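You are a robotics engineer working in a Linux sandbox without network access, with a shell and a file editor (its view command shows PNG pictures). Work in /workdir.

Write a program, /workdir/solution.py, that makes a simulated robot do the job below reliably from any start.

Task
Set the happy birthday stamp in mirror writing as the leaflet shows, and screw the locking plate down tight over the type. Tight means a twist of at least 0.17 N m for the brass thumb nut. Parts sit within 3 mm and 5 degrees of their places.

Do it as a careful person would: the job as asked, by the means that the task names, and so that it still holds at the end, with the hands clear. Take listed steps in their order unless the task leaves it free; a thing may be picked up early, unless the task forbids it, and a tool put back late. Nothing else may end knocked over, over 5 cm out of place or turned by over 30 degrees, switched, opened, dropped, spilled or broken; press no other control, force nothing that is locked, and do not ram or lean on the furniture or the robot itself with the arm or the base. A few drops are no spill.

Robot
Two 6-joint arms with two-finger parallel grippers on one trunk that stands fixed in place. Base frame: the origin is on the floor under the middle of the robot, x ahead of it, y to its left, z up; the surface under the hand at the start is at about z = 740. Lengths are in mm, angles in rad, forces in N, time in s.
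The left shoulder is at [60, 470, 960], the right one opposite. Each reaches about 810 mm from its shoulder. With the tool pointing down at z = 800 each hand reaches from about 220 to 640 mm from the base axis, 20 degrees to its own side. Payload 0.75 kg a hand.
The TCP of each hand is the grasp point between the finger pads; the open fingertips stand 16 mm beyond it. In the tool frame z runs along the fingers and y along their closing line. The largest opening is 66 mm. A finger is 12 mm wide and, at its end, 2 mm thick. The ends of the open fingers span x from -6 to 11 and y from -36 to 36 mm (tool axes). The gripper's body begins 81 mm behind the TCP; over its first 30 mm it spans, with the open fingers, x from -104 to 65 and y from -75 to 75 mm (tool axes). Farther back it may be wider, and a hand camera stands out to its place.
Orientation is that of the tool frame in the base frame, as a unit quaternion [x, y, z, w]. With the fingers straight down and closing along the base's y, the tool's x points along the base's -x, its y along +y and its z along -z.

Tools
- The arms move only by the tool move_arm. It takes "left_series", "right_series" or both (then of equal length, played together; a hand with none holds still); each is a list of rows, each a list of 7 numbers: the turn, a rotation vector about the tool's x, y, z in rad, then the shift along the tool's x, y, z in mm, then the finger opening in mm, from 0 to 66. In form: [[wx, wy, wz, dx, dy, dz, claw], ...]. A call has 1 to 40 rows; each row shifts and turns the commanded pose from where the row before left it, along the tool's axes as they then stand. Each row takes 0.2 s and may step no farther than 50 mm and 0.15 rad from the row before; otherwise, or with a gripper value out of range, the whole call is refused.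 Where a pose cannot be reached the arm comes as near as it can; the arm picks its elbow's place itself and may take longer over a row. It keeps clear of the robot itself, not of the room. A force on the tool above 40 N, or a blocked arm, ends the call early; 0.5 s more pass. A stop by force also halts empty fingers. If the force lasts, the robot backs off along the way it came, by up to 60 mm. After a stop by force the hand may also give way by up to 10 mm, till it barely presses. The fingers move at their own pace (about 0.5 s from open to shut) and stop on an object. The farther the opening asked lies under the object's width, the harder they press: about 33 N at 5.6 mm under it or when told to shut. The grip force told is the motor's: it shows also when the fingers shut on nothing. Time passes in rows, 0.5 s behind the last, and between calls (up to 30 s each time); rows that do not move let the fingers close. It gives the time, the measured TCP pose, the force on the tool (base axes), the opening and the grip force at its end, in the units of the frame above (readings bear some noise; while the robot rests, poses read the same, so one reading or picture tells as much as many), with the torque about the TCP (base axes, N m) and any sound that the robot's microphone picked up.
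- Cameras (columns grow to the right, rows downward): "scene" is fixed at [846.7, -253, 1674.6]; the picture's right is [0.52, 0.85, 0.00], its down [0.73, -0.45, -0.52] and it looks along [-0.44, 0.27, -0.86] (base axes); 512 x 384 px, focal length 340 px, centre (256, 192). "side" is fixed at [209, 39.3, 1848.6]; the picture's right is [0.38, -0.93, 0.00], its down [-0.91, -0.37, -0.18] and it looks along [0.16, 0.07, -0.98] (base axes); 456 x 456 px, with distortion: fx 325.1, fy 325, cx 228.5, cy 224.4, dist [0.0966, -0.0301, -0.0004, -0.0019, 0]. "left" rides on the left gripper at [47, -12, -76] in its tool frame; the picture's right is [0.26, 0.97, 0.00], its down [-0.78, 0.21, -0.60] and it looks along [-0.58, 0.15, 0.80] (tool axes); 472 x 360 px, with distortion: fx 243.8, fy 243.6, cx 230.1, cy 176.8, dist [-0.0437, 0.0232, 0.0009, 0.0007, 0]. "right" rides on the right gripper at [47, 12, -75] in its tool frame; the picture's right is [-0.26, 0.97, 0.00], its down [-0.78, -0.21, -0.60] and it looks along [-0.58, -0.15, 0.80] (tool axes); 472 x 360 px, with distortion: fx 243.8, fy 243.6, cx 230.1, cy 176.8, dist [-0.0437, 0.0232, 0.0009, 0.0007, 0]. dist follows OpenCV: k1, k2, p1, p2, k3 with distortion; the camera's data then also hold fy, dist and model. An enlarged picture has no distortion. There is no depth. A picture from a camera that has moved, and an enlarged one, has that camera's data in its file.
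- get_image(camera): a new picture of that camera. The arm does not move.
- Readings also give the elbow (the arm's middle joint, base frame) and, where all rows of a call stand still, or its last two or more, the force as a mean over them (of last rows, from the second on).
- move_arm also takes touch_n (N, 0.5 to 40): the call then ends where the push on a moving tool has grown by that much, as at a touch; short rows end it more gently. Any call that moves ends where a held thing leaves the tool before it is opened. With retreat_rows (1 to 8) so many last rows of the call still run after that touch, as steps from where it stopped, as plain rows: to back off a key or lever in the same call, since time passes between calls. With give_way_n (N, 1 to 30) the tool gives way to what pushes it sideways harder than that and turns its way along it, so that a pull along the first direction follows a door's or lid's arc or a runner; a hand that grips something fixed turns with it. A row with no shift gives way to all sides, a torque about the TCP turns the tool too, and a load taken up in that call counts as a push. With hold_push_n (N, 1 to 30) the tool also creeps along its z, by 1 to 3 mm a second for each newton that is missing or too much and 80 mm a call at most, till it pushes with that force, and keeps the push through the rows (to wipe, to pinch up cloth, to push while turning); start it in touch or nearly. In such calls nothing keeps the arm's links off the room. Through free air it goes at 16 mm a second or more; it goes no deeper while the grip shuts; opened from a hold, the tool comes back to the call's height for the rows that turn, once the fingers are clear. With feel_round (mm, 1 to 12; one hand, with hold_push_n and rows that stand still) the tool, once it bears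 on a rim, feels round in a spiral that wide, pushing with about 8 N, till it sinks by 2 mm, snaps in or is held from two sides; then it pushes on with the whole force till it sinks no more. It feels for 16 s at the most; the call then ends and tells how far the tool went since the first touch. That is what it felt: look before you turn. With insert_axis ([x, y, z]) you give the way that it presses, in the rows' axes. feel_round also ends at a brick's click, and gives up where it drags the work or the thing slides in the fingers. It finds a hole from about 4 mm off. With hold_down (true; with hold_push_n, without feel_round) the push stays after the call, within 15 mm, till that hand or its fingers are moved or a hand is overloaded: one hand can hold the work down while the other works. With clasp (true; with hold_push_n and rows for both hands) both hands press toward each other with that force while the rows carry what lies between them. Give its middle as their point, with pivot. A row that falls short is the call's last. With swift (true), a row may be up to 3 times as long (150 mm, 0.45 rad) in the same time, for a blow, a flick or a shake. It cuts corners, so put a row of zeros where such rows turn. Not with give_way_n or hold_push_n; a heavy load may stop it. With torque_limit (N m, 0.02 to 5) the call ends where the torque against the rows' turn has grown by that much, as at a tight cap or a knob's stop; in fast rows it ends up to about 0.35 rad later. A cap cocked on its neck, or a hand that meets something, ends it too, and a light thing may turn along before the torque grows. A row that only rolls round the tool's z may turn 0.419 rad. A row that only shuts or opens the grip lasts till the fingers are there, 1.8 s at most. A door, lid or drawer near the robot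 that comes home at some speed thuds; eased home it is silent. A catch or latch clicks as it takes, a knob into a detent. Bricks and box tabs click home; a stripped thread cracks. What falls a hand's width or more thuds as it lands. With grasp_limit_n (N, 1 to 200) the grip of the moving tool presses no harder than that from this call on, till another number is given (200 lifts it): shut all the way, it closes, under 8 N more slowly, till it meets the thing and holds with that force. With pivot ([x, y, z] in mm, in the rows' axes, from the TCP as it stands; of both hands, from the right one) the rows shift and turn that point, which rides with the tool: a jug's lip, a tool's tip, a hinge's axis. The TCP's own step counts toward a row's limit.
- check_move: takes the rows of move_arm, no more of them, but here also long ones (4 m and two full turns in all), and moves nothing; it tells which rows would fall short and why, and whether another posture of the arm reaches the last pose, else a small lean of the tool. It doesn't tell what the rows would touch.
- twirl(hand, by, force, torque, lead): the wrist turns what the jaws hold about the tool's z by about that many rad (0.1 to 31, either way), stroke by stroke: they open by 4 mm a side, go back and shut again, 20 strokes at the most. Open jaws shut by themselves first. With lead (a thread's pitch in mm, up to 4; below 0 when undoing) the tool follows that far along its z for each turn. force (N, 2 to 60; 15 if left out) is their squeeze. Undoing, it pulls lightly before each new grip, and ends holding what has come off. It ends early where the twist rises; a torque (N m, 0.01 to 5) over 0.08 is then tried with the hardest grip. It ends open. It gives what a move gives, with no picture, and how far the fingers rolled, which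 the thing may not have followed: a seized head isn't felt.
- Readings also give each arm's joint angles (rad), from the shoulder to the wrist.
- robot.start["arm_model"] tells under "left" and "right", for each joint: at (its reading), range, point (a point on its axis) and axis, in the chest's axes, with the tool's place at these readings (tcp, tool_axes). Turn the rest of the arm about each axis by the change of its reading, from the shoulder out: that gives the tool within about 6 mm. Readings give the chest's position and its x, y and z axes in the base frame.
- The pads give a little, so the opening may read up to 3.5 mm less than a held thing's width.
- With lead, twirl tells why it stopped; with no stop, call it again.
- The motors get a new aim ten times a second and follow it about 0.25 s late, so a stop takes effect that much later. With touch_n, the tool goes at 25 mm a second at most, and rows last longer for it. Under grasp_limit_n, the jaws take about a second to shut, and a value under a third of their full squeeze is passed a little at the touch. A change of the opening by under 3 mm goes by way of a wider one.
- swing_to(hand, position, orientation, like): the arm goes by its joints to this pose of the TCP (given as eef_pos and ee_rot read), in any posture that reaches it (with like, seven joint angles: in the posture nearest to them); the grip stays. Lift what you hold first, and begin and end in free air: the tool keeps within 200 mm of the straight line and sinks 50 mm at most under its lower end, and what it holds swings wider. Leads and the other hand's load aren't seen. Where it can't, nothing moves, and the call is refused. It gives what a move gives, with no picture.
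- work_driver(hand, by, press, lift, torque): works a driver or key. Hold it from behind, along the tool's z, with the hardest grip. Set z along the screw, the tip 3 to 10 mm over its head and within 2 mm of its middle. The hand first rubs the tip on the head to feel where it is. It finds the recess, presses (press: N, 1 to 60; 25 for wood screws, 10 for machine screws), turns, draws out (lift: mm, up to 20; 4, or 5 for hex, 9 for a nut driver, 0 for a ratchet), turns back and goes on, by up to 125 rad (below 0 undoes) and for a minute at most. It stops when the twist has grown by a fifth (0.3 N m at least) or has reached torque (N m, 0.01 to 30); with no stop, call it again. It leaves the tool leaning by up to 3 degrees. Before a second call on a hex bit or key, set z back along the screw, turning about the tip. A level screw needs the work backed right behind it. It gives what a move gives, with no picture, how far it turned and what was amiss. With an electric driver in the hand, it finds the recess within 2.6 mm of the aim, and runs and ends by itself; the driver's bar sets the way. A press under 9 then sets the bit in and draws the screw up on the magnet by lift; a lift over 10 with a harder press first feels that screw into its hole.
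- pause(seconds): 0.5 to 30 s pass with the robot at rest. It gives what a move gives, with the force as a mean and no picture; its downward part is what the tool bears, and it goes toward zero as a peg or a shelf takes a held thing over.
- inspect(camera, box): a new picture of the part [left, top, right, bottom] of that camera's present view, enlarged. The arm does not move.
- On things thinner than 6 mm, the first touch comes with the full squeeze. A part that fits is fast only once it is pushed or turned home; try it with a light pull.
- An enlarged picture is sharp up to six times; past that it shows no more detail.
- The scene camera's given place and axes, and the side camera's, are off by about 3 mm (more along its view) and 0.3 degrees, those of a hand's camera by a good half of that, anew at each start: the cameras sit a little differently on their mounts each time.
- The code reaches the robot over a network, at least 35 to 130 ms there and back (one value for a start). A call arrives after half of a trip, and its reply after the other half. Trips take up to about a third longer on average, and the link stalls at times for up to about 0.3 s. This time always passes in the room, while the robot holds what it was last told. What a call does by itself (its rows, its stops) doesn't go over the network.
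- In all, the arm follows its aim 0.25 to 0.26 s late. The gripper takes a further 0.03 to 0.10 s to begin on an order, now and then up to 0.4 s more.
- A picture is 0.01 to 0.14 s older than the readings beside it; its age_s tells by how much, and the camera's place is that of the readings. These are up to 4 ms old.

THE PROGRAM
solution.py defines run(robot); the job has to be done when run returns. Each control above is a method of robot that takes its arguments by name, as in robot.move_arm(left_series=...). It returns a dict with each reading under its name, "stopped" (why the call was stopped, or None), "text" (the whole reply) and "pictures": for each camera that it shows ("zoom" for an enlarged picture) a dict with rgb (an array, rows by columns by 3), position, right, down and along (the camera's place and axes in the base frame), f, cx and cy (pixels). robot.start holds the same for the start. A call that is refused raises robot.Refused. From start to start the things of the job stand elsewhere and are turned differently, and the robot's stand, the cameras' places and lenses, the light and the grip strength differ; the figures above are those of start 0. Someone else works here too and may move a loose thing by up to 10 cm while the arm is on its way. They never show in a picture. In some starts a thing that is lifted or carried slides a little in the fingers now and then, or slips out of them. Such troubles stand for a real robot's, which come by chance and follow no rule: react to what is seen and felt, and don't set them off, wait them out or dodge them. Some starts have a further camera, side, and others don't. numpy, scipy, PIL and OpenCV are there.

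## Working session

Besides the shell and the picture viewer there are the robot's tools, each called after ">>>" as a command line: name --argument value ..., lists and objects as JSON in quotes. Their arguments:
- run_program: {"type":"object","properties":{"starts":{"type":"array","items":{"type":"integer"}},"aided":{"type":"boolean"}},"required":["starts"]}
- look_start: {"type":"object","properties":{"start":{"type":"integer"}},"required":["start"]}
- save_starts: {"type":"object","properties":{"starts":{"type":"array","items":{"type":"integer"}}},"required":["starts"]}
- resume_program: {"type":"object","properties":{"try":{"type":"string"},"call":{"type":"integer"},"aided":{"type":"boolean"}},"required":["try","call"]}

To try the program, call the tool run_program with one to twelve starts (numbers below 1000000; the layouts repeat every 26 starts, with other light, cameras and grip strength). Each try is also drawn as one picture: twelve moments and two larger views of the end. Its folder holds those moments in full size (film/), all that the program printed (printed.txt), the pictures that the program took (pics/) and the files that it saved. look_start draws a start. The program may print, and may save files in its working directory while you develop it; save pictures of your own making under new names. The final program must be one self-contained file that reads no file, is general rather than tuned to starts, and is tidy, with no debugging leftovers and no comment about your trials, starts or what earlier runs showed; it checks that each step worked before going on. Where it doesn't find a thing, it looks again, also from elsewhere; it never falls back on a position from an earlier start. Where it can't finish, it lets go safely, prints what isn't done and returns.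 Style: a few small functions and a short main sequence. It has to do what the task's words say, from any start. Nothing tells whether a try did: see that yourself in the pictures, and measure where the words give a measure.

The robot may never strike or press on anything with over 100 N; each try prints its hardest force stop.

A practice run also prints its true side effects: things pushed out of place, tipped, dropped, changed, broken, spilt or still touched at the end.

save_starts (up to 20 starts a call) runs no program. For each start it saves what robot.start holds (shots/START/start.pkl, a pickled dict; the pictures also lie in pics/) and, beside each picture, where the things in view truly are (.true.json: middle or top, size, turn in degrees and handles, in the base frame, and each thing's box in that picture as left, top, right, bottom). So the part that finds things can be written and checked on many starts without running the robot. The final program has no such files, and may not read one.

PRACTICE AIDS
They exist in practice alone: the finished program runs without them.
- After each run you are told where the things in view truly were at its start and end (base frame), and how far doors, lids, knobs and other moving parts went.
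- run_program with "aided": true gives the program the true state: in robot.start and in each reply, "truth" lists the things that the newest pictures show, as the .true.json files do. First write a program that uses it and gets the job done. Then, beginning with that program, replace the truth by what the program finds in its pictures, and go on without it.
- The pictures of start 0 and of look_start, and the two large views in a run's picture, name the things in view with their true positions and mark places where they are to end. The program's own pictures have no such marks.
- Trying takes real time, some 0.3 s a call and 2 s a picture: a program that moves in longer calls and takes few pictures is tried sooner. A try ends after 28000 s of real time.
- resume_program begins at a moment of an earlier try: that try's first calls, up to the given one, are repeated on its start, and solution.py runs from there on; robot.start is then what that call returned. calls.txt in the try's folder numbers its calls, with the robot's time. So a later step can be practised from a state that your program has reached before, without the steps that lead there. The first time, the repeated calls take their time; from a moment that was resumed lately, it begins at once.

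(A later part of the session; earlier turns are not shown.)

```bash
cd /workdir; cat src/i_skills.py
```

```text
# ---------------------------------------------------------------- taking and putting

def refit(shape, view, pose, reach, spread):
    """A thing up to `reach` mm from where it is expected: how well it is seen, and its pose."""
    scale = view.focal / norm(pose[:3, 3] - view.pose[:3, 3])
    found = [fit(shape, view, start, spread) for start in [pose] + search(shape, view, [pose], 4 * round(reach * scale / 4), 4, 1)]
    return best(found if shape is PLATE else [(support(shape, view, pose), pose) for _, pose in found])


def settle(arm, pose, claw=None):
    """Moves the tool straight to a pose and takes out what is left sideways with the wrist."""
    for _ in range(2):
        arm.line(pose, claw)
        tip = apply(arm.pose, 12 * Z)
        miss = apply(pose, 12 * Z) - tip
        say("  settle", miss)
        if abs(miss[2]) < 2:
            break
    if norm(miss[:2]) > 1.3:
        arm.play([arm.aim + arm.trim(tip, miss)])


def check_load(bench, view, loose=False):
    """Measures how the load sits in the fingers, more freely if it may sit `loose`; False if it is gone."""
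    arm, load = bench.load
    if arm.gap < 8:
        say("  GONE", arm.gap)
        bench.load, bench.lost = None, arm.pose[:3, 3] * [1, 1, 0] + BOARD * Z
        return False
    pose, axes, pivot = arm.pose @ load.pose, arm.pose[:3, :3], arm.pose @ shift(2, 0, 12)
    if load.shape is TYPE:
        view.hide(apply(pose, corners_of([(-9, -8, 8), (9, 8, 34)])), False)

    def rated(score, seen):
        sure, name, _ = read_glyph(view, seen, [load.name]) if load.name in STROKES else (0, None, None)
        return score * (min(1, sure / 0.62) if name else 1), seen

    spread = (2, 1, 2, 0.012, 0.015, 0.012) if loose else (0.4, 0.3, 0.4, 0.006, 0.012, 0.006)
    score, seen = rated(*fit(load.shape, view, pose, spread, axes=axes))
    if score < 0.45 or loose:
        poses = [pivot @ spin(Y * a) @ inv(pivot) @ pose for a in rad(np.arange(-24, 25, 4) if score < 0.45 else [0])]
        poses = search(load.shape, view, poses, 32, 4, 4)
        other = best(rated(*fit(load.shape, view, p, (3, 3, 3, 0.012, 0.04, 0.012), axes=axes)) for p in poses)
        if other[0] > max(score + 0.1 * (not loose), 0.5) and abs((other[1] - pose)[:3, 3] @ axes[:, 1]) < 3:
            score, seen = other
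    say("  held", score, deg(inv(pose) @ seen), arm.gap)
    if score > 0.4:
        load.pose = inv(arm.pose) @ seen
    return True


def look_again(bench, arm, thing, pose):
    """Checks from close by that a thing is at a pose, and enters it as it is seen. False if it is not there."""
    view = bench.look_at(arm, apply(pose, thing.shape.middle), 1 if thing.shape is PLATE else 1.5)
    score, seen = refit(thing.shape, view, pose, 12, (8, 8, 6, 0.04, 0.04, 0.1))
    note("hover", view, [(thing.shape, seen)], score)
    say("  hover", score, deg(inv(pose) @ seen))
    bench.things = [other for other in bench.things if other is not thing]
    if score > 0.4:
        thing.score = 0
        bench.update(thing, view, score, seen)
    elif thing.shape is PLATE:
        thing.pose = bench.locate(PLATE, pose, "plate")
    else:
        bench.observe(view)
        return False
    bench.things.append(thing)
    return score > 0.4


def pick(bench, thing, goals):
    """Takes a thing. Gives where it is to go and whether that is one of the goals, or None if it is not in the hand."""
    for _ in range(4):
        cost, arm, tool, k, destination, final = plan(bench, thing, goals)
        say("plan", thing.name, thing.middle().round(), arm.name, cost, final, "tilt", np.degrees(np.arccos(-tool[2, 2])), k)
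        if not np.isfinite(cost):
            raise GaveUp(f"the {thing.name or 'type'} is out of reach")
        bench.travel(arm, backed(tool), 66)
        before, name = thing.pose, thing.name
        if not look_again(bench, arm, thing, before) or thing.name != name:
            return None
        change = untwist(inv(before) @ thing.pose)
        if norm(change[:3]) < 10 and norm(change[3:]) < 0.12:
            break
    tool, grasps, lying = thing.pose @ inv(before) @ tool, GRASPS[thing.shape], thing.pose
    width, grasp = grasps.widths[k], grasps.poses[k]
    if thing.shape is PLATE:
        settle(arm, shift(0, 0, 10) @ tool)
    settle(arm, tool, min(66, width + 19))
    arm.grip(0)
    if abs(arm.gap + 1 - width) > 2.5:
        say("  missed", arm.gap)
        arm.grip(min(66, width + 19))
        arm.line(backed(arm.pose))
        return None
    held, grip = inv(arm.pose) @ lying, apply(grasp, (2, 0, 10))
    turn = rot(np.cross(held[:3, :3] @ grasp[:3, 1], Y)) @ held[:3, :3]
    thing.pose, bench.load = frame(turn, apply(held, grip) * [1, 0, 1]) @ shift(*-grip), (arm, thing)
    if thing.shape is not PLATE or final:
        arm.line(shift(0, 0, HOVER) @ arm.pose)
        view = bench.look_at(arm, apply(arm.pose, 16 * Z), 1 if thing.shape is PLATE else 2)
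        kept = check_load(bench, view, True)
        note("lifted", view, [(thing.shape, arm.pose @ thing.pose)])
        if not kept:
            thing.pose = lying
            return None
    bench.things.remove(thing)
    return destination, final


def let_go(arm, play):
    """Opens the fingers by `play` a side and draws the hand back."""
    arm.grip(min(66, arm.gap + 2 * play + 1.2))
    arm.line(backed(arm.pose))


def put_down(bench, pose):
    """Sets the load down, or slides the plate on its battens, and looks how it lies."""
    arm, load = bench.load
    pose, settled = (pose, pose) if load.shape is PLATE else resting_place(bench, pose)
    if load.shape is not PLATE or norm((arm.pose @ load.pose - pose)[:3, 3]) > 60:
        bench.travel(arm, shift(0, 0, HOVER) @ pose @ inv(load.pose))
        if not check_load(bench, bench.look_at(arm, apply(arm.pose, 16 * Z), 2)):
            return
        if load.shape is not PLATE:
            pose, settled = resting_place(bench, settled)
            if norm((arm.pose @ load.pose - pose)[:2, 3]) > 20:
                bench.travel(arm, shift(0, 0, HOVER) @ pose @ inv(load.pose))
    arm.line(shift(0, 0, 0 if load.shape is PLATE else -3) @ pose @ inv(load.pose), pace=12)
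    say("  put", deg(inv(pose) @ arm.pose @ load.pose))
    load.pose, bench.load, bench.lost = settled, None, settled[:3, 3]
    let_go(arm, 8)
    arm.grip(66)
    look_again(bench, arm, load, settled)


# ---------------------------------------------------------------- fitting parts to the holder

def track_holder(bench, view, point, anew=False, turn=1.5):
    """Measures the holder, which may have shifted, or turned about a point by some degrees. False if it is not seen.

    `anew` means that it has been out of sight, so that it may be far off.
    """
    stamp, old, lift = bench.stamp, bench.holder, 1.5 if anew else 0.7
    poses = [shift(*point) @ spin(Z * angle) @ shift(*-point) @ old for angle in rad(np.arange(-turn, turn + 0.1, 1.5))]
    poses = [old] + glide(stamp, view, poses, 8, 8, 1, 4) + (glide(stamp, view, [old], 105, 12, 1.5, 3) if anew else [])
    found = [fit(stamp, view, pose, (2, 2, lift, 0.008, 0.008, 0.02), (4, 3, 2, 2)) for pose in poses]

    def moved(pose):
        return apply(pose @ inv(old), point) - point

    score, holder = max(found, key=lambda f: evidence(stamp, view, f[1]) - min(0.6 * norm(moved(f[1])), 8) - (moved(f[1])[2] / lift) ** 2)
    say("  holder", score, deg(inv(old) @ holder))
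    if score < 0.35 or norm(moved(holder)) > 11:
        return False
    bench.holder = level(holder, holder[2, 3])
    return True


def relocate(bench):
    bench.holder = level(bench.locate(bench.stamp, bench.holder, "holder"), BOARD)


def sight(bench, goal, zoom, anew=False):
    """Takes a picture and gives the load's pose relative to its goal, or None if the load or the holder is gone."""
    arm, load = bench.load
    view = bench.look_at(arm, apply(arm.pose, 30 * Z), zoom)
    if not check_load(bench, view, anew):
        return None
    pose, view.blocks = arm.pose @ load.pose, []
    view.cover(load.shape, pose, 0.8)
    seen = track_holder(bench, view, pose[:3, 3], anew)
    say("   load", deg(inv(bench.holder @ goal) @ pose))
    note("sight", view, [(load.shape, pose), (bench.stamp, bench.holder)], 0, arm.name, arm.joints, arm.aim, goal)
    return untwist(inv(bench.holder @ goal) @ pose) if seen else None


def over(bench, goal, height, aside=0):
    """The tool's pose that holds the load above its goal."""
    return bench.holder @ shift(aside, 0, height) @ goal @ inv(bench.load[1].pose)


def arrive(bench, goal, height, zoom, aside=0):
    """Brings the load above its goal and gives its offset from it; looks for the holder if that has been moved."""
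    arm = bench.load[0]
    for _ in range(3):
        bench.travel(arm, over(bench, goal, height, aside))
        offset = sight(bench, goal, zoom, True)
        if offset is not None or not bench.load:
            return offset
        relocate(bench)
    return None


def press_in(bench, goal, offset, entry, depth, radius, sway=0.0):
    """Lowers the load, now at `offset` from its goal, to the height `entry` and works it `depth` down from there."""
    arm, load = bench.load
    foot = (arm.pose @ load.pose)[:3, 3]
    arm.wiggle_down(foot, apply(bench.holder @ goal, entry * Z) - foot, -offset[5] * (load.shape is not NUT), depth, radius, sway)


def insert(bench, goal):
    """Lowers the held type into its pocket, steering by the hand's camera. True if it is in."""
    arm, entry, pressed, inside = bench.load[0], RIM - FLOOR, 0, 0
    aside = 3 * np.sign([goal[0, 3] - t.pose[0, 3] for t in bench.placed if norm(t.pose[:3, 3] - goal[:3, 3]) < 20]).sum()
    offset = arrive(bench, goal, HOVER + 2, 1.2, aside)
    for _ in range(12):
        if offset is None:
            return False
        if offset[2] < 3.5 and norm(offset[:2]) < 2.2:
            if offset[2] < 1.8 or inside:
                return True
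            press_in(bench, goal, offset, offset[2], 4, 1.2)
            inside += 1
        elif offset[2] > entry + 7 or norm(offset[:2]) > 4.5 or pressed % 2:
            if offset[2] < entry + 3:
                arm.line(over(bench, goal, entry + 14, aside / 2))
            arm.line(over(bench, goal, entry + 3.5, aside / 3))
            pressed += pressed % 2
        else:
            press_in(bench, goal, offset, entry, 5, 2.4 + 0.2 * pressed, 0.004 * pressed)
            pressed += 1
        offset = sight(bench, goal, 1.6)
    return False


def lay_plate(bench, goal):
    """Lowers the held plate over the types and studs. True if it is down."""
    arm, entry = bench.load[0], FLOOR + 31 - goal[2, 3]
    offset = arrive(bench, goal, HOVER, 1.1)
    for _ in range(14):
        if offset is None:
            return False
        if offset[2] < 3:
            return True
        if offset[2] < entry - 6:
            press_in(bench, goal, offset, offset[2] - 2, offset[2] - 1, 1.5, 0.01)
        elif offset[2] > entry + 9 or norm(offset[:2]) > 4 or abs(offset[5]) > 0.03:
            arm.line(over(bench, goal, entry + 6))
        else:
            press_in(bench, goal, offset, entry, 9, 2, 0.015)
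        offset = sight(bench, goal, 1.1)
    return False


def start_nut(bench, goal):
    """Puts the held nut on a stud. True if it has slipped over the stud's end."""
    arm, pressed = bench.load[0], 0
    offset = arrive(bench, goal, 25, 1.3)
    for _ in range(12):
        if offset is None:
            return False
        if offset[2] < -3 and norm(offset[:2]) < 3:
            return True
        if offset[2] > 7 or norm(offset[:2]) > 4 or pressed % 2:
            if offset[2] < 3:
                arm.line(shift(0, 0, 14) @ arm.pose)
            arm.line(over(bench, goal, 4))
            pressed += pressed % 2
        else:
            press_in(bench, goal, offset, 0, 5, 1.8 + 0.2 * pressed)
            pressed += 1
        offset = sight(bench, goal, 1.3)
    return False


# ---------------------------------------------------------------- screwing

def see_nut(bench, arm, x, height):
    """Looks at the nut on the stud at `x`, expected at a height. Gives its pose, or None if it is not there."""
    stud = bench.holder @ shift(x, 0, height)
    view = arm.look(stud[:3, 3], 1.2)
    score, nut = refit(NUT, view, stud, 9, (3, 3, 3, 0.02, 0.02, 0.01))
    view.cover(NUT, nut, 1)
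    tracked = track_holder(bench, view, stud[:3, 3], turn=9)
    note("nut", view, [(NUT, nut), (bench.stamp, bench.holder)], score)
    say("  nut", score, deg(inv(bench.holder) @ nut), deg(inv(arm.pose) @ nut)[:3])
    if score < 0.3 or tracked and norm((nut - bench.holder @ shift(x, 0, 0))[:2, 3]) > 7:
        return None
    return nut


def centre_on_nut(bench, arm, x, height):
    """Brings the open fingers round the nut, just clear of the plate. Gives the nut's height, or None if it is not seen."""
    for _ in range(4):
        nut = see_nut(bench, arm, x, height)
        if nut is not None:
            height, tip = np.clip((inv(bench.holder) @ nut)[2, 3], NUT_SEAT, STUD_TOP), apply(arm.pose, 12 * Z)
            miss = apply(nut, 6.5 * Z) - tip
            if norm(miss[:2]) < 4 and -3 < miss[2] < 1.8:
                arm.play([arm.aim + arm.trim(tip, miss * (norm(miss[:2]) > 1.2), 0, -miss[2] * (miss[2] < -1.5))])
                return height
        point = apply(bench.holder, (x, 0, height + 6.5)) if nut is None else tip + miss
        tool = frame(rot(np.cross(arm.pose[:3, 2], -Z)) @ arm.pose[:3, :3], point) @ shift(0, 0, -12)
        arm.line(shift(0, 0, 18) @ arm.pose, 46)
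        arm.line(shift(0, 0, 18) @ tool)
        if nut is not None:
            settle(arm, tool, 40)
    return None


def run_down(bench, arm, x):
    """Spins the nut down its stud, nearly a turn at a stroke, until it meets the plate. False if there is no nut."""
    height, met = STUD_TOP - 7, 0
    arm.roll(2.75, 0.4, 0, torque_limit=0.08)
    for _ in range(20):
        arm.roll(-2.75, 0.4, 40)
        height = centre_on_nut(bench, arm, x, height)
        if height is None:
            return False
        stopped = arm.roll(2.75, 0.4 if height > NUT_SEAT + 3 else 0.145, 0, torque_limit=0.07)["stopped"]
        met = met + 1 if stopped else 0
        say("  stroke", arm.rolled(), arm.gap, arm.torque)
        if met and height < NUT_SEAT + 1.5 * met:
            return True
    raise GaveUp("a nut does not run down its stud")


def grip_stud(bench, arm, x, upright):
    """Takes hold of a stud or the nut on it; if `upright`, with the tool vertical and its slim side toward the other stud."""
    pose, grasps = shift(x, 0, NUT_SEAT + (0.8 if upright else 3)), GRASPS[NUT]
    for _ in range(3):
        costs, tools = rate(bench, bench.relief(), NUT, bench.holder @ pose, 8)
        costs = costs[bench.arms.index(arm)] + (10 * grasps.final + 100 * np.sign(x) * grasps.poses[:, 0, 0] if upright else 0)
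        k = np.argmin(costs)
        if not np.isfinite(costs[k]):
            raise GaveUp("a stud is out of reach")
        bench.fly(arm, backed(tools[k]), 66)
        if track_holder(bench, arm.look(apply(bench.holder, pose[:3, 3]), 1.1), tools[k][:3, 3], True, 6):
            settle(arm, bench.holder @ pose @ grasps.poses[k], 42)
            arm.grip(0)
            say("  stud", arm.name, arm.gap, arm.rolled(), k)
            if arm.gap > (20 if upright else 3):
                return
            let_go(arm, 20)
        elif not any(other.gap < 30 for other in bench.arms):
            relocate(bench)
    raise GaveUp("a stud could not be gripped")


def tighten(arm):
    """Turns the gripped nut in small steps until the wrist feels enough twist. True if it is tight."""
    middle, twists = np.clip(arm.rolled(), -2.6, 2.6), [0, 0, 0, 0]
    for _ in range(120):
        if arm.rolled() > middle + 0.33:
            arm.roll(middle - 0.35, 0.4, 36)
            arm.grip(0)
        arm.roll(arm.rolled() + (0.05 if max(twists[-2:]) > 0.11 else 0.12), 0.06, 0)
        twists.append(arm.torque)
        if min(twists[-2:]) > FIRM or min(twists[-4:]) > LEAST:
            say("  twists", np.array(twists))
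            arm.roll(middle, 0.4, 36)
            arm.grip(0)
            return True
    say("  twists", np.array(twists))
    return False
```

```bash
cd /workdir; cat src/j_main.py main_std.py dbg.py mk.sh lg.sh ck.py
```

```text
# ---------------------------------------------------------------- the job

def get_bearings(bench):
    """Finds holder, plate, board and leaflet, calibrates both arms, and looks over the table."""
    robot, middle = bench.robot, np.array([490.0, 20, BOARD])
    for arm in bench.arms:
        arm.resync()
        arm.follow([arm.solve(arm.home())], 66)
    close, wide = fixed_views(robot, middle, 480), fixed_views(robot, middle + 130 * X, 900)
    found = [best(anywhere(HOLDER, view, middle - 30 * X, np.arange(0, 360, 2.5), 160) for view in close),
             best(anywhere(PLATE, view, middle + (95, 0, 8), np.arange(0, 180, 2.5), 160) for view in close),
             best(anywhere(WORK_BOARD, view, middle, np.arange(-12, 12.1), 140) for view in wide)]
    bench.board, bench.battens = level(found[2][1], BOARD), level(found[1][1], BOARD + 8)
    found.append(best(anywhere(LEAFLET, view, apply(bench.board, 200 * X), np.arange(-25, 25.1), 90, spin(-Y * rad(60))) for view in wide))
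    bench.leaflet = found[3][1]
    for view in close + wide:
        note("fixed", view, [(s, f[1]) for s, f in zip((HOLDER, PLATE, WORK_BOARD, LEAFLET), found)])
    say("fixed", *[np.r_[f[0], f[1][:2, 3]] for f in found])
    bench.holder = calibrate(bench.arms, level(found[0][1], BOARD))
    bench.lost = bench.holder[:3, 3]
    error = shift(*(bench.holder - found[0][1])[:2, 3], 0)
    bench.board, bench.battens, bench.leaflet = error @ bench.board, error @ bench.battens, error @ bench.leaflet
    bench.things.append(Thing(PLATE, bench.battens, "plate"))
    say("cal", deg(bench.holder), STATE["resid"].std(0), len(STATE["resid"]))
    for point in bench.tiles():
        bench.visit(point)
    say("survey", len(bench.things), *[f"{t.name}{t.middle().round().astype(int).tolist()}" for t in bench.things])


def find(bench, name, goal):
    """The loose part of that name, else a type that is still unread. Whatever has gone missing is looked for first."""
    def candidates():
        return [t for t in bench.things if t.name == name] or [t for t in bench.things if t.name is None and name in STROKES]

    if name == "plate" and not candidates():
        bench.things.append(Thing(PLATE, bench.locate(PLATE, shift(*bench.lost), name), name))
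    bench.look_round(lambda: bench.count() >= bench.known and candidates())
    bench.known = bench.count()
    if not candidates():
        raise GaveUp(f"no {name} is to be seen")
    shoulder = min((arm.shoulder for arm in bench.arms), key=lambda shoulder: norm(shoulder - goal))
    return min(candidates(), key=lambda thing: norm(thing.middle() - shoulder) - 1000 * (thing.pose[2, 3] > BOARD + 10))


def fetch(bench, name, goals):
    """Gets a part into a hand that can bring it to one of the goals (in the holder's frame). Gives that goal."""
    for _ in range(14):
        thing = find(bench, name, apply(bench.holder, goals[0][:3, 3]))
        bench.lost = thing.middle()
        move = pick(bench, thing, [bench.holder @ goal for goal in goals] if thing.name else [])
        if move and move[1]:
            return inv(bench.holder) @ move[0]
        if move:
            put_down(bench, move[0])
    raise GaveUp(f"the {name} could not be taken")


def set_aside(bench):
    """Lifts the load off the holder and puts it down on a free place."""
    arm, load = bench.load
    arm.line(shift(0, 0, HOVER) @ arm.pose)
    yaw = heading(arm.pose @ load.pose)
    if load.shape is PLATE:
        put_down(bench, bench.battens @ spin(Z * np.pi * (np.cos(yaw - heading(bench.battens)) < 0)))
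    else:
        put_down(bench, standing(load.shape, rot(Z * yaw), free_spots(bench, bench.relief())[0]))


def is_seated(bench, arm, part):
    """Checks that a part which the hand has just let go of is in its place; looks from farther off if in doubt."""
    for again in (False, True):
        point = apply(bench.holder, part.middle())
        view = bench.view_from_above(point, 190, 1.6) if again else bench.look_at(arm, point, 1.2)
        blocks, view.blocks = view.blocks, [(bench.holder @ part.pose, part.shape.boxes)]
        track_holder(bench, view, point, again)
        view.blocks, place = blocks, bench.holder @ part.pose
        score, seen = refit(part.shape, view, place, 3, (3, 3, 3, 0.03, 0.03, 0.03))
        sure, name, turned = read_glyph(view, seen) if part.shape is TYPE else (0, None, None)
        offset = untwist(inv(place) @ seen)
        note("set", view, [(part.shape, seen)], score)
        say("SET", part.name, score, deg(inv(place) @ seen), sure, name)
        if (score > 0.35 or sure > 0.6 and name == part.name) and norm(offset[:3]) < 3.3 and norm(offset[3:]) < 0.08:
            return True
    return False


def mount(bench, name, goals, lower, seat):
    """Brings a part over one of its goals and `lower`s it there; it is to end at the height `seat`."""
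    for _ in range(5):
        goal = fetch(bench, name, goals)
        arm, load = bench.load
        if lower(bench, goal):
            part = Thing(load.shape, shift(0, 0, seat - goal[2, 3]) @ goal, name)
            bench.load, bench.lost = None, apply(bench.holder, part.middle())
            done = part.shape is NUT and run_down(bench, arm, goal[0, 3])
            let_go(arm, 5.5)
            if done or part.shape is not NUT and is_seated(bench, arm, part):
                return bench.place(Thing(part.shape, shift(*part.pose[:3, 3]), name))
        elif bench.load:
            set_aside(bench)
    raise GaveUp(f"the {name} would not go into its place")


def turned(pose, count):
    return [pose @ spin(Z * 2 * np.pi * k / count) for k in range(count)]


def set_types(bench):
    pockets = iter(POCKETS)
    for step in LEAFLET_STEPS:
        for name, pocket in sorted(zip(step, pockets), key=lambda pair: abs(pair[1][0])):
            if not any(norm(t.pose[:2, 3] - pocket) < 1 for t in bench.placed):
                checkpoint(bench)
                mount(bench, name, turned(shift(*pocket, FLOOR), 2 if name in SYMMETRIC else 1), insert, FLOOR)


def studs(bench):
    """Each arm with the stud on its side."""
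    return list(zip(bench.arms, sorted(STUDS, key=lambda x: apply(bench.holder, x * X)[1])))


def draw_near(bench):
    """Slides each end of the holder toward the robot until the hand on that side can stand upright over its stud."""
    for arm, x in studs(bench) * 3:
        span = (apply(bench.holder, x * X) - arm.shoulder)[:2]
        if norm(span) > 586:
            bench.park(arm)
            grip_stud(bench, arm, x, False)
            arm.line(shift(np.sqrt(578 ** 2 - span[1] ** 2) - span[0], 0, 0) @ arm.pose, pace=8)
            pivot = bench.holder @ shift(-x, 0, 0)
            stud = apply(inv(pivot) @ arm.pose, 12 * Z)
            bench.holder = pivot @ spin(Z * np.arctan(stud[1] / stud[0])) @ shift(x, 0, 0)
            let_go(arm, 15)
            stud = apply(bench.holder, x * X)
            if not track_holder(bench, arm.look(stud, 1.1), stud, True, 6):
                relocate(bench)


def lock(bench):
    """Lays the plate over the type, runs both nuts down, and tightens each while the other hand holds the other."""
    draw_near(bench)
    checkpoint(bench)
    mount(bench, "plate", turned(shift(0, 0, PLATE_SEAT + 2), 2), lay_plate, PLATE_SEAT)
    for x in STUDS:
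        draw_near(bench)
        checkpoint(bench)
        mount(bench, "nut", turned(shift(x, 0, STUD_TOP), 12), start_nut, NUT_SEAT)
    draw_near(bench)
    checkpoint(bench)
    for arm, x in studs(bench):
        grip_stud(bench, arm, x, True)
    tight = [tighten(arm) for arm in bench.arms * 2][2:]
    for arm in bench.arms:
        arm.grip(42)
    for arm in bench.arms:
        arm.line(backed(arm.pose))
    if not all(tight):
        raise GaveUp("a nut is not tight")


def withdraw(bench):
    """Puts down what is held, opens the hands and takes them away from the work."""
    with contextlib.suppress(GaveUp):
        if bench.load:
            set_aside(bench)
    for arm in bench.arms:
        if not arm.parked:
            let_go(arm, 6)
    bench.park()
@dev
def run(robot):
    bench=thaw(RESUME[0],robot,RESUME[1]) if RESUME else Bench(robot)
    try:
        if not RESUME: get_bearings(bench)
        set_types(bench)
        lock(bench)
        bench.park(); print("DONE")
    except GaveUp as why:
        say("GAVEUP",why); print("GAVEUP",why); withdraw(bench)


import pickle, time
np.set_printoptions(precision=2,suppress=True,linewidth=200)
def draw(view,items,s=1):
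    im=cv2.resize((255*(view.rgb[...,::-1]/255.)**.75*(.6+.4*view.open[...,None])).astype("u1"),None,fx=s,fy=s,interpolation=cv2.INTER_CUBIC)
    for (shape,pose),col in zip(items,[(0,255,0),(255,0,255),(255,255,0)]*20):
        if pose is None: continue
        for u in shape.seen(view,pose)[1]:
            if abs(u).max()<3000: cv2.circle(im,tuple(int(x) for x in np.round(((u+.5)*s-.5)*8)),7,col,-1,cv2.LINE_AA,3)
    return im
def deg(M):
    x=untwist(M); return np.r_[x[:3],np.degrees(x[3:])]
def lite(v): return dict(jpg=cv2.imencode('.jpg',v.rgb,[cv2.IMWRITE_JPEG_QUALITY,97])[1],f=v.focal,cx=v.centre[0],cy=v.centre[1],pose=v.pose,png=cv2.imencode('.png',v.open)[1],blocks=list(v.blocks))
def full(d):
    if 'jpg' in d: d=dict(d,rgb=cv2.imdecode(d['jpg'],1),open=cv2.imdecode(d['png'],0))
    v=View(d,d['pose']); v.open=d['open'].copy(); v.blocks=list(d.get('blocks',[])); return v
LOG=[]; STATE={}; TEXT=[]
SHAPES=dict(TYPE=TYPE,NUT=NUT,HOLDER=HOLDER,PLATE=PLATE,WORK_BOARD=WORK_BOARD,LEAFLET=LEAFLET); SNAME={v:k for k,v in SHAPES.items()}
def note(tag,view,items,*more):
    LOG.append((tag,lite(view),[(SNAME.get(s) or (s.points.astype('f4'),s.ways.astype('f2'),s.signed,s.boxes),p) for s,p in items],*more))
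def say(*a):
    TEXT.append(f"[{len(LOG)} t{STATE.get('t',0):.0f} c{STATE.get('n',0)}] "+" ".join(f"{x:.2f}" if isinstance(x,(float,np.floating)) else str(x) for x in a))
class Spy:
    def __init__(s,r): s.r=r; s.start=r.start; s.Refused=r.Refused
    def __getattr__(s,n):
        def f(**k):
            STATE['n']=STATE.get('n',0)+1; x=getattr(s.r,n)(**k); STATE['t']=x.get('t',STATE.get('t',0)); STATE['last']=x
            odd=[l for l in x['text'].split('\n') if l.split(':')[0] not in x and 'icture' not in l and 'pics' not in l]
            if odd: say('TEXT',n,' | '.join(odd)[:400])
            return x
        return f
POINTS={}
def checkpoint(b):
    th=lambda T:[dict(vars(t),shape=SNAME[t.shape]) for t in T]
    d=dict(vars(b),robot=None,stamp=None,arms=[dict(vars(a),robot=None,lens=dict(a.lens,rgb=a.lens['rgb'].shape)) for a in b.arms],things=th(b.things),placed=th(b.placed),load=b.load and (b.arms.index(b.load[0]),th(b.load[1:])))
    POINTS[STATE['n']]=pickle.dumps(d); say("CHECKPOINT",STATE['n'])
def thaw(blob,robot,n):
    d=pickle.loads(blob); STATE['n']=n
    def obj(c,x): o=c.__new__(c); vars(o).update(x); return o
    th=lambda T:[obj(Thing,dict(t,shape=SHAPES[t['shape']])) for t in T]
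    b=obj(Bench,dict(d,robot=robot,things=th(d['things']),placed=th(d['placed']),arms=[obj(Arm,dict(a,robot=robot,lens=dict(a['lens'],rgb=np.zeros(a['lens']['rgb'],'u1')))) for a in d['arms']]))
    b.stamp=stamp_with([p for p in b.placed if p.shape is not NUT]); b.lost=d.get("lost",b.holder[:3,3]); b.known=d.get("known",0)
    if b.load: b.load=(b.arms[b.load[0]],th(b.load[1])[0])
    return b
def dev(f):
    def run(robot):
        import traceback
        try: f(Spy(robot))
        except Exception: TEXT.append(traceback.format_exc()); print(TEXT[-1][-260:])
        open('log.txt','w').write("\n".join(TEXT)+"\n"); pickle.dump(LOG,open('data.pkl','wb')); pickle.dump(POINTS,open('points.pkl','wb')); print("cpu",round(time.process_time()),"t",STATE.get('t'))
    return run
def shp(n):
    if isinstance(n,str): return SHAPES[n]
    o=Shape.__new__(Shape); o.points,o.ways,o.signed,o.boxes=n[0].astype(float),n[1].astype(float),n[2],n[3]; o.corners=np.concatenate([corners_of(b) for b in o.boxes]); o.middle=(o.corners.min(0)+o.corners.max(0))/2; return o
#!/bin/sh
# mk.sh [run call]: dev build, optionally resuming from a checkpoint
cd /workdir; cat src/*.py dbg.py main.py > solution.py
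if [ -n "$1" ]; then python -c "
import pickle,glob;P=pickle.load(open(glob.glob('runs/$1*')[0]+'/points.pkl','rb'));print('RESUME=(%r,%d)'%(P[$2],$2))" >> solution.py; else echo "RESUME=None" >> solution.py; fi
python -c "import solution"
#!/bin/sh
# compact log: lg.sh 029_start0
grep -v "settle\|CHECK" runs/$1/log.txt | sed -E 's/ +/ /g; s/np.float32//; s/(\.[0-9])[0-9]+/\1/g; s/\[ /[/g' | awk '
{ i=index($0,"] "); head=substr($0,1,i); rest=substr($0,i+2);
  if (rest ~ /^held/) { split(rest,a," "); pend=" held " a[2]; if (a[2]<0.5 || rest ~ /\[[^]]*[ \[]-?[2-9][0-9]*\.[0-9]/) pend=" " rest; if (ph!="") print ph; ph=head pend; next }
  if (rest ~ /^holder/) { split(rest,a," "); p=" h " a[2]; if (a[2]<0.4 || rest ~ /\[-?[3-9]\.|\[[^ ]* -?[3-9]\.|\[-?[1-9][0-9]\.|\[[^ ]* -?[1-9][0-9]\./) p=" " rest; if (ph=="") ph=head; ph=ph p; next }
  if (ph!="" && (rest ~ /^load/ || rest ~ /^nut/)) { print ph " " rest; ph=""; next }
  if (ph!="") { print ph; ph="" }
  print }' | cut -c1-170
from solution import *
import glob
class R:
    class Refused(Exception): pass
def load(run,n=-1):
    P=pickle.load(open(f'runs/{run}/points.pkl','rb')); k=sorted(P)[n] if n<0 else n
    return thaw(P[k],R(),k)
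def log(run): return pickle.load(open(f'runs/{run}/data.pkl','rb'))
```

```bash
cd /workdir; cat src/b_vision.py src/e_calib.py src/f_find.py; cat ed.py sh.py
```

```text
# ---------------------------------------------------------------- pictures and wire models

TONES = np.array([[0.33, 0.34, 0.33], [1, -1, 0], [0.35, 0.35, -0.7]], "f4")
FINGER = [[(x, y, z) for x, z, inner, outer in part for y in (inner, outer)] for part in (
    [(-4.5, 16.5, 0, 3), (8.3, 15, 0, 3), (26, -47, 6, 21), (-14, -60, 5, 21)],
    [(22, -45, 7, 21), (30, -52, 8, 23), (34, -60, 9, 23), (30, -68, 9, 23), (-14, -68, 8, 23), (-14, -50, 7, 21)])]


def camera_pose(picture):
    axes = np.array([picture[k] for k in ("right", "down", "along")], float).T
    left, _, right = np.linalg.svd(axes)
    return frame(left @ right, picture["position"])


def zoom_box(picture, pose, point, zoom):
    """The part of a camera's picture that shows a point enlarged."""
    size, local = np.array(picture["rgb"].shape[1::-1]), apply(inv(pose), point)
    half = size / np.clip(zoom, 1, 6) / 2
    middle = np.clip([picture["cx"], picture["cy"]] + picture["f"] * local[:2] / local[2], half, size - half)
    return [round(v) for v in np.r_[middle - half, middle + half]]


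def sample(image, pixels, how=cv2.INTER_LINEAR):
    shape = pixels.shape[:-1]
    grid = pixels.reshape(shape[0], -1, 2).astype("f4")
    return cv2.remap(image, grid, None, how).reshape(shape + image.shape[2:])


class View:
    """An undistorted picture, its camera's pose, its gradients and where nothing blocks the sight."""

    def __init__(self, picture, pose):
        self.rgb, self.pose, self.focal = picture["rgb"], pose, picture["f"]
        self.centre = np.array([picture["cx"], picture["cy"]])
        self.size = np.array(self.rgb.shape[1::-1])
        tone = self.rgb.astype("f4") @ TONES.T
        level = cv2.GaussianBlur(tone[..., 0], (0, 0), 3)[..., None] + 12
        self.gx, self.gy = (cv2.Scharr(tone, -1, *d, scale=1 / 32) / level for d in ((1, 0), (0, 1)))
        self.open = np.pad(np.ones(self.size[::-1] - 6, "u1"), 3)
        self.fields, self.blocks = {}, []

    def pixels(self, local):
        return self.centre + self.focal * local[..., :2] / np.maximum(local[..., 2:], 1)

    def project(self, points):
        return self.pixels(apply(inv(self.pose), points))

    def on_level(self, pixel, height):
        ray = self.pose[:3, :3] @ np.r_[(pixel - self.centre) / self.focal, 1]
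        return self.pose[:3, 3] + ray * (height - self.pose[2, 3]) / ray[2]

    def clear(self, pixels):
        return sample(self.open, pixels[:, None], cv2.INTER_NEAREST)[:, 0] > 0

    def hide(self, points, hidden=True):
        cv2.fillConvexPoly(self.open, cv2.convexHull(self.project(points).astype("i4")), int(not hidden))

    def cover(self, shape, pose, margin):
        """Masks a thing."""
        for box in shape.boxes:
            self.hide(apply(pose, corners_of(box + [[-margin], [margin]])))
        self.fields = {}

    def from_above(self, middle, half, scale):
        """The picture redrawn square to the table, round a point, at `scale` pixels a millimetre."""
        size, pose = int(2 * half * scale), frame(np.diag([1.0, -1, -1]), self.pose[:3, 3])
        local = apply(inv(pose), middle)
        focal, centre = scale * local[2], size / 2 - scale * local[:2]
        rays = np.dstack([*np.meshgrid(np.arange(size) - centre[0], np.arange(size) - centre[1]), np.full((size, size), focal)])
        pixels = self.pixels(rays @ pose[:3, :3] @ self.pose[:3, :3])
        view = View({"rgb": sample(self.rgb, pixels), "f": focal, "cx": centre[0], "cy": centre[1]}, pose)
        view.open &= sample(self.open, pixels, cv2.INTER_NEAREST)
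        return view

    def spots(self, scale):
        """Pixels with sharp edges of several directions round them; `scale` is in pixels a millimetre."""
        xx, xy, yy = (self.gx ** 2).sum(2), (self.gx * self.gy).sum(2), (self.gy ** 2).sum(2)
        sharp = np.maximum((xx + yy) ** 0.5 - cv2.GaussianBlur((xx + yy) ** 0.5, (0, 0), 2.5), 0)
        weight = self.open * sharp ** 2 / (sharp ** 2 + 0.012 ** 2) / (xx + yy + 1e-9)
        xx, xy, yy = (cv2.GaussianBlur(weight * t, (0, 0), 6.5 * scale) for t in (xx, xy, yy))
        corner = (xx + yy) / 2 - np.hypot((xx - yy) / 2, xy)
        peaks = np.argwhere((corner == cv2.dilate(corner, np.ones((2 * int(8 * scale) + 1,) * 2))) & (corner > 0.045))
        return peaks[np.argsort(-corner[tuple(peaks.T)]), ::-1]

    def field(self, blur, border):
        """How near each pixel is to an edge of each of twelve directions."""
        if (blur, border) not in self.fields:
            a, b = (self.gx ** 2 - self.gy ** 2).sum(2), 2 * (self.gx * self.gy).sum(2)
            strength, angle = np.hypot(a, b) ** 0.5, np.arctan2(b, a) / 2
            grid = np.dstack(np.meshgrid(*map(np.arange, self.size)))
            step = np.dstack([np.cos(angle), np.sin(angle)])
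            ridge = (strength >= sample(strength, grid + step)) & (strength >= sample(strength, grid - step))
            edge = ridge * self.open * strength ** 2 / (strength ** 2 + 0.02 ** 2)
            block = np.ones((2 * int(blur / 1.5) + 1,) * 2)
            layers = [edge * np.maximum(np.cos(2 * angle - k * np.pi / 6), 0) ** 3 for k in range(12)]
            layers = np.array([cv2.GaussianBlur(cv2.dilate(e.astype("f4"), block), (0, 0), blur / 2) for e in layers])
            self.fields[blur, border] = np.pad(layers - layers.mean(0), ((0,), (border,), (border,)))
        return self.fields[blur, border]


class Shape:
    """Points on a thing's edges, and the boxes that hide them. Signed edges are brighter on their left."""

    def __init__(self, lines, boxes, step, signed=()):
        points, ways, flags = [], [], []
        for i, (a, b) in enumerate(np.array([*lines, *signed], float)):
            n = max(1, round(norm((b - a) / step)))
            points += list(a + np.outer((np.arange(n) + 0.5) / n, b - a))
            ways += [(b - a) / norm(b - a)] * n
            flags += [i >= len(lines)] * n
        self.points, self.ways, self.signed = np.array(points), np.array(ways), np.array(flags)
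        self.boxes = np.array(boxes, float) + [[0.12], [-0.12]]
        self.corners = np.concatenate([corners_of(box) for box in boxes])
        self.middle = (self.corners.min(0) + self.corners.max(0)) / 2

    def seen(self, view, pose):
        """The visible points: index, pixel, direction in the picture, place before the camera."""
        relative = inv(view.pose) @ pose
        hidden = np.zeros(len(self.points), bool)
        for place, boxes in [(pose, self.boxes), *view.blocks]:
            points = apply(inv(place) @ pose, self.points)
            cuts = (boxes[:, :, None] - points) / (apply(inv(place), view.pose[:3, 3]) - points + 1e-6)
            hidden |= (cuts.max(1).min(-1) > np.maximum(cuts.min(1).max(-1), 0)).any(0)
        local = apply(relative, self.points)
        pixels = view.pixels(local)
        along = view.pixels(local + 0.1 * self.ways @ relative[:3, :3].T) - pixels
        length = norm(along, axis=1)
        k = np.flatnonzero(~hidden & (local[:, 2] > 20) & (length * local[:, 2] > 0.025 * view.focal))
        return k, pixels[k], along[k] / length[k, None], local[k]


def corners_of(box):
    return np.array(list(itertools.product(*zip(*box))), float)


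def box_lines(box):
    corners = corners_of(box)
    return [(corners[i], corners[i | bit]) for i in range(8) for bit in (1, 2, 4) if not i & bit]


def loop(corners):
    return list(zip(corners, [*corners[1:], corners[0]]))


def rectangle(x0, x1, y0, y1, z):
    return loop([(x0, y0, z), (x1, y0, z), (x1, y1, z), (x0, y1, z)])


def circle(radius, z, x=0, n=16):
    return [(x + radius * np.cos(a), radius * np.sin(a), z) for a in np.arange(n) * 2 * np.pi / n]


def nearest_edges(view, pixels, along, reach, signed):
    """For each model point: the normal, the distance along it to a fitting edge, and that edge's quality."""
    normal, steps = along[:, ::-1] * [-1, 1], np.arange(-reach - 1, reach + 1.01, 0.5)
    grid = (pixels[:, None, None] + normal[:, None, None] * steps[:, None, None]
            + along[:, None, None] * np.array([[-2.0], [0], [2]]))
    gx, gy = (sum(np.moveaxis(sample(g, grid), 2, 0)) / 3 for g in (view.gx, view.gy))
    nx, ny = normal[:, 0, None, None], normal[:, 1, None, None]
    across = gx * nx + gy * ny
    strength = norm(across, axis=2) * ~(signed[:, None] & (across[..., 0] > 0))
    middle = strength[:, 1:-1]
    quality = np.maximum(middle - 2 * norm(gx * ny - gy * nx, axis=2)[:, 1:-1], 0)
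    quality = quality / (quality + 0.02) * (middle >= strength[:, :-2]) * (middle > strength[:, 2:])
    quality *= sample(view.open, grid[:, 1:-1, 1], cv2.INTER_NEAREST)
    i, j = np.arange(len(pixels)), np.argmax(quality * np.exp(-0.5 * (steps[1:-1] / (0.6 * reach)) ** 2), 1)
    a, b, c = strength[i, j], strength[i, j + 1], strength[i, j + 2]
    return normal, steps[j + 1] + np.clip(0.25 * (a - c) / np.minimum(a - 2 * b + c, -1e-6), -0.5, 0.5), quality[i, j]


def measure(shape, view, pose, reach):
    k, pixels, along, local = shape.seen(view, pose)
    clear = view.clear(pixels) if len(k) else []
    if not any(clear):
        return np.zeros((0, 6)), np.zeros(0), np.zeros(0), k[:0]
    k, local = k[clear], local[clear]
    normal, gap, quality = nearest_edges(view, pixels[clear], along[clear], reach, shape.signed[k])
    slope = np.c_[normal, -(normal * local[:, :2]).sum(1) / local[:, 2]] * view.focal / local[:, 2:]
    slope = slope @ view.pose[:3, :3].T @ pose[:3, :3]
    return np.c_[slope, np.cross(shape.points[k], slope)], gap, quality, k


def fit(shape, view, pose, spread=(20, 20, 20, 0.2, 0.2, 0.2), reaches=(6, 4, 3, 2, 2), axes=np.eye(3)):
    """Draws the model onto the picture's edges, free by `spread` along and about `axes`. Gives the fit (0 to 1) and pose."""
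    root = np.kron(np.eye(2), axes.T @ pose[:3, :3]) / np.array(spread)[:, None]
    first, prior = pose, root.T @ root
    for reach in reaches:
        slopes, gaps, quality, _ = measure(shape, view, pose, reach)
        pull, step = prior @ untwist(inv(first) @ pose), np.zeros(6)
        for _ in range(3):
            weighted = slopes.T * quality / (1 + ((gaps - slopes @ step) / (0.35 * reach)) ** 2) * 2 / reach ** 2
            step = np.linalg.solve(weighted @ slopes + prior, weighted @ gaps - pull)
        pose = pose @ twist(step)
    hits = quality * np.exp(-0.5 * ((gaps - slopes @ step) / (0.4 * reaches[-1])) ** 2)
    return hits.sum() / max(len(hits), len(shape.points) / 8), pose


def support(shape, view, pose):
    """The share of a model's edges that the picture shows, with most weight on the side where it shows fewest."""
    k, pixels, along, _ = shape.seen(view, pose)
    if len(k) < 20:
        return 0
    normal, gaps, quality = nearest_edges(view, pixels, along, 2, shape.signed[k])
    outward = normal * np.sign((normal * (pixels - view.project(apply(pose, shape.middle)))).sum(1))[:, None]
    sides = np.maximum(outward @ np.array(circle(1, 0, n=12))[:, :2].T, 0) ** 2
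    shares = quality * np.exp(-0.5 * (gaps / 0.8) ** 2) @ sides / (np.where(view.clear(pixels), 1, 0.6) @ sides + 0.01 * len(k))
    return (shares.min() + np.median(shares)) / 2 * (sides.mean(0).min() > 0.03)


def evidence(shape, view, pose):
    """How much the picture speaks for a pose: edges that it shows count for it, missing ones against."""
    _, gaps, quality, _ = measure(shape, view, pose, 2)
    return (quality * np.exp(-0.5 * (gaps / 0.9) ** 2) - 0.3).sum()


def layers(along):
    return np.round(np.arctan2(along[:, 1], along[:, 0]) * 12 / np.pi + 6).astype(int) % 12


def glide(shape, view, poses, length, width, step, keep):
    """Shifts the model at each pose within its plane, lengthwise and sideways, and gives the best distinct poses."""
    grid = np.mgrid[-length:length + 0.1:step, -width:width + 0.1:step].reshape(2, -1).T
    field, found, kept = view.field(3, 1), [], []
    for pose in poses:
        k, _, along, local = shape.seen(view, pose)
        pixels = view.pixels(local.astype("f4") + (grid @ pose[:3, :2].T @ view.pose[:3, :3]).astype("f4")[:, None])
        column, row = np.moveaxis(np.clip(pixels + 1.5, 0, view.size + 1).astype(int), -1, 0)
        scores = field[layers(along), row, column].sum(1)
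        found += [(scores[i], pose @ shift(*grid[i], 0)) for i in np.argsort(-scores)[:40]]
    for _, pose in sorted(found, key=lambda f: -f[0]):
        if len(kept) < keep and all(norm(pose[:3, 3] - other[:3, 3]) > 2.2 * step for other in kept):
            kept.append(pose)
    return kept


def search(shape, view, poses, reach, blur, keep):
    """Slides the model at each pose over the picture, by up to `reach` pixels, and gives the best poses."""
    stride = max(1, int(blur / 1.4))
    reach = stride * int(np.ceil(reach / stride))
    field = view.field(blur, 2 * reach + 1)
    windows = np.lib.stride_tricks.sliding_window_view(field, (2 * reach + 1,) * 2, (1, 2))[..., ::stride, ::stride]
    found = []
    for pose in poses:
        k, pixels, along, local = shape.seen(view, pose)
        near = ((pixels > -reach) & (pixels < view.size + reach - 1)).all(1)
        if near.sum() < 10:
            continue
        column, row = np.round(pixels[near]).astype(int).T + reach + 1
        scores = windows[layers(along[near]), row, column].sum(0) / len(k)
        middle = local[near].mean(0)
        slide = np.array(np.unravel_index(scores.argmax(), scores.shape))[::-1] * stride - reach
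        found.append((scores.max(), shift(*view.pose[:3, :2] @ slide * middle[2] / view.focal) @ pose))
    return [pose for _, pose in sorted(found, key=lambda f: -f[0])[:keep]]


def best(results):
    return max(results, key=lambda result: result[0], default=(0, None))


# ---------------------------------------------------------------- the large things, and calibration on the holder

def fixed_views(robot, point, width):
    """Enlarged pictures of the fixed cameras, about `width` mm wide at the point."""
    views = []
    for name in sorted(set(robot.start["pictures"]) & {"scene", "side"}):
        picture = robot.start["pictures"][name]
        pose = camera_pose(picture)
        zoom = picture["rgb"].shape[0] * norm(pose[:3, 3] - point) / picture["f"] / width
        views.append(View(robot.inspect(camera=name, box=zoom_box(picture, pose, point, zoom))["pictures"]["zoom"], pose))
    return views


def anywhere(shape, view, middle, yaws, reach, base=np.eye(4)):
    """A large thing up to `reach` mm from `middle`, at one of the yaws: fit and pose."""
    poses = [shift(*middle) @ spin(Z * yaw) @ base for yaw in rad(yaws)]
    half = reach + np.ptp(shape.corners, axis=0).max() / 2
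    above = view.from_above(apply(poses[0], shape.middle), half, 230 / half)
    poses = search(shape, above, poses, int(reach * 230 / half), 2.6, 6)
    if shape.signed.any():
        poses = [p @ spin(Z * turn) @ shift(8.4 * k, 0, 0) for p in poses for turn in (0, np.pi) for k in range(-2, 3)]
        poses = search(shape, above, poses, 3, 1.5, 10)
    return best(fit(shape, view, pose, (6, 6, 1.5, 0.01, 0.01, 0.05), (4, 3, 2)) for pose in poses)


def level(pose, height):
    return shift(*pose[:2, 3], height) @ spin(Z * heading(pose))


def holder_near(view, guess, rough):
    """The holder where it is expected; `rough` if the arm is not calibrated yet."""
    sight = guess[:3, 3] - view.pose[:3, 3]
    poses = [shift(*sight * k) @ guess @ spin(Z * yaw) for k in ((-0.06, -0.03, 0, 0.03, 0.06) if rough else (0,))
             for yaw in rad(np.arange(-10, 10.1, 1.25) if rough else (-1.5, 0, 1.5))]
    found = best(fit(HOLDER, view, p) for p in search(HOLDER, view, poses, 60 if rough else 16, 3, 6 if rough else 2))
    if found[1] is None or not rough:
        return found
    return best([found] + [fit(HOLDER, view, found[1] @ shift(x, 0, 0)) for x in (-16.8, 16.8)])


def adjust(arms, sightings, guess):
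    """Joint offsets, camera mounts and the holder's place that explain all sightings of the holder."""
    spread = np.r_[np.tile([0.05] * 6 + [1.5] * 3 + [0.004] * 3, 2), 7, 7, 0.015]

    def unpack(x):
        x = x * spread
        for arm, part in zip(arms, x[:24].reshape(2, 12)):
            arm.offset, arm.mount = part[:6], arm.nominal_mount @ twist(part[6:])
            arm.pose = arm.chain(arm.joints + arm.offset)[0]
        return guess @ shift(*x[24:26], 0) @ spin(Z * x[26])

    def misfit(x):
        back = inv(unpack(x))
        return np.concatenate([x, *(untwist(back @ arm.chain(joints + arm.offset)[0] @ arm.mount @ seen)
                                    / [0.8, 0.8, 1.2, 0.015, 0.006, 0.005] for arm, joints, seen in sightings)])

    result = least_squares(misfit, np.zeros(27), loss="soft_l1", f_scale=2, ftol=1e-4)
    STATE["resid"] = result.fun[27:].reshape(-1, 6)
    return unpack(result.x)


def calibrate(arms, guess):
    """Looks at the holder from several sides with each hand. Gives the holder's pose."""
    holder, sightings = guess, []
    for arm in arms:
        count = 0
        for yaw, distance in ((0, 230), (0.3, 180), (1.5, 170), (2.9, 190), (-0.6, 150), (-1.7, 170), (-2.8, 190), (0.8, 240)):
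            middle = apply(holder, Z * RIM)
            pose = arm.vantage(middle, distance, heading(holder) % np.pi - np.pi / 2 + yaw * arm.side)
            if pose is None or count == 6:
                continue
            arm.follow([arm.solve(pose)])
            view = arm.look(middle, distance / 160)
            score, seen = holder_near(view, holder, count < 2)
            note("cal", view, [(HOLDER, seen)], score)
            if score > 0.35:
                sightings.append((arm, arm.joints, inv(view.pose) @ seen))
                holder, count = adjust(arms, sightings, guess), count + 1
        arm.follow([arm.solve(arm.home())])
        arm.parked = True
    return holder


# ---------------------------------------------------------------- finding and reading the small parts

def turns(tilts, span, step):
    return [rot(Z * yaw) @ rot(rad(tilt)) for tilt in tilts for yaw in rad(np.arange(0, span, step))]


ATTITUDES = [  # the likeliest first: shape, orientations, how firmly these are known
    (TYPE, turns([0 * X], 180, 10), 0.02), (NUT, [np.eye(3)], 0.02), (TYPE, turns([90 * Y, 98 * X], 360, 10), 0.02),
    (NUT, turns([25 * X, 45 * X, 65 * X, 85 * X], 360, 20), 0.2),
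    (TYPE, turns([k * axis for k in (25, 50, 72, 112) for axis in (X, Y)], 360, 12) + turns([180 * X], 180, 10), 0.2)]


def sharpened(image):
    return cv2.GaussianBlur(image, (0, 0), 1) - 0.8 * cv2.GaussianBlur(image, (0, 0), 7)


def glyph_image(name):
    image = np.zeros((201, 201), "u1")
    cv2.polylines(image, [np.round(np.array(line) * 15 + 100).astype("i4") for line in STROKES[name]], False, 255, 23)
    return sharpened(cv2.resize(image, (67, 67), interpolation=cv2.INTER_AREA).astype("f4"))[4:-4, 4:-4]


GLYPHS = {name: glyph_image(name) for name in STROKES}


def read_glyph(view, pose, names=STROKES):
    """How surely a type's face is read (0 to 1), its name, and its pose turned so that the glyph is upright."""
    steps, sight = np.arange(-34, 35) / 5.06, apply(inv(pose), view.pose[:3, 3]) - 33 * Z
    pixels = view.project(apply(pose, np.dstack([*np.meshgrid(steps, steps), np.full((69, 69), 32.5)])))
    if sight[2] < 0.35 * norm(sight) or view.clear(pixels.reshape(-1, 2)).mean() < 0.9:
        return 0, None, pose
    face, found = np.log(sample(view.rgb, pixels) + np.float32(10)), []
    for name in names:
        ink = sharpened(face @ np.float32(INKS.get(name, (-0.3, -0.3, -0.3))))
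        found += [(cv2.matchTemplate(np.rot90(ink, k).copy(), GLYPHS[name], cv2.TM_CCOEFF_NORMED).max(), name, k)
                  for k in range(2 if name in SYMMETRIC else 4)]
    score, name, k = max(found)
    return score, name, pose @ spin(Z * k * np.pi / 2)


def identify(view, pixel, ground, reach, attitudes=ATTITUDES):
    """The type or nut that lies within `reach` mm of a pixel: fit, shape and pose."""
    found = []
    for shape, orientations, firm in attitudes:
        poses = []
        for turn in orientations:
            height = ground - ((shape.corners - shape.middle) @ turn[2]).min()
            poses.append(frame(turn, view.on_level(pixel, height)) @ shift(*-shape.middle))
        scale = view.focal / apply(inv(view.pose), view.on_level(pixel, ground))[2]
        for pose in search(shape, view, poses, 8 * round(reach * scale / 8), max(3, round(scale * 1.2)), 3):
            pose = fit(shape, view, pose, (8, 8, 6, firm, firm, 0.2))[1]
            found.append((support(shape, view, pose) - firm / 5, shape, pose))
        if best(found)[0] > 0.52:
            break
    return max(found, key=lambda f: f[0], default=(0, None, None))
def sub(p,a,b,n=1):
    p='/workdir/src/'+p; s=open(p).read(); assert a in s,(p,a); open(p,'w').write(s.replace(a,b) if n==0 else s.replace(a,b,n))
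def cut(p,a,b,new):
    p='/workdir/src/'+p; s=open(p).read(); i=s.index(a); j=s.index(b,i) if b else len(s); open(p,'w').write(s[:i]+new+s[j:])
import sys,glob; sys.path.insert(0,'/workdir')
from solution import *
from mont import mont
L=pickle.load(open('runs/'+sys.argv[1]+'/data.pkl','rb'))
ims=[]
for i in sys.argv[2:]:
    l=L[int(i)]; im=draw(full(l[1]),[(shp(n),p) for n,p in l[2]],1); cv2.putText(im,f'{i} {l[0]}',(4,16),0,.55,(0,0,255),2); ims.append(im)
mont(ims,'v/a.png',3 if len(ims)<7 else 4,1.3 if len(ims)<7 else 1)
```

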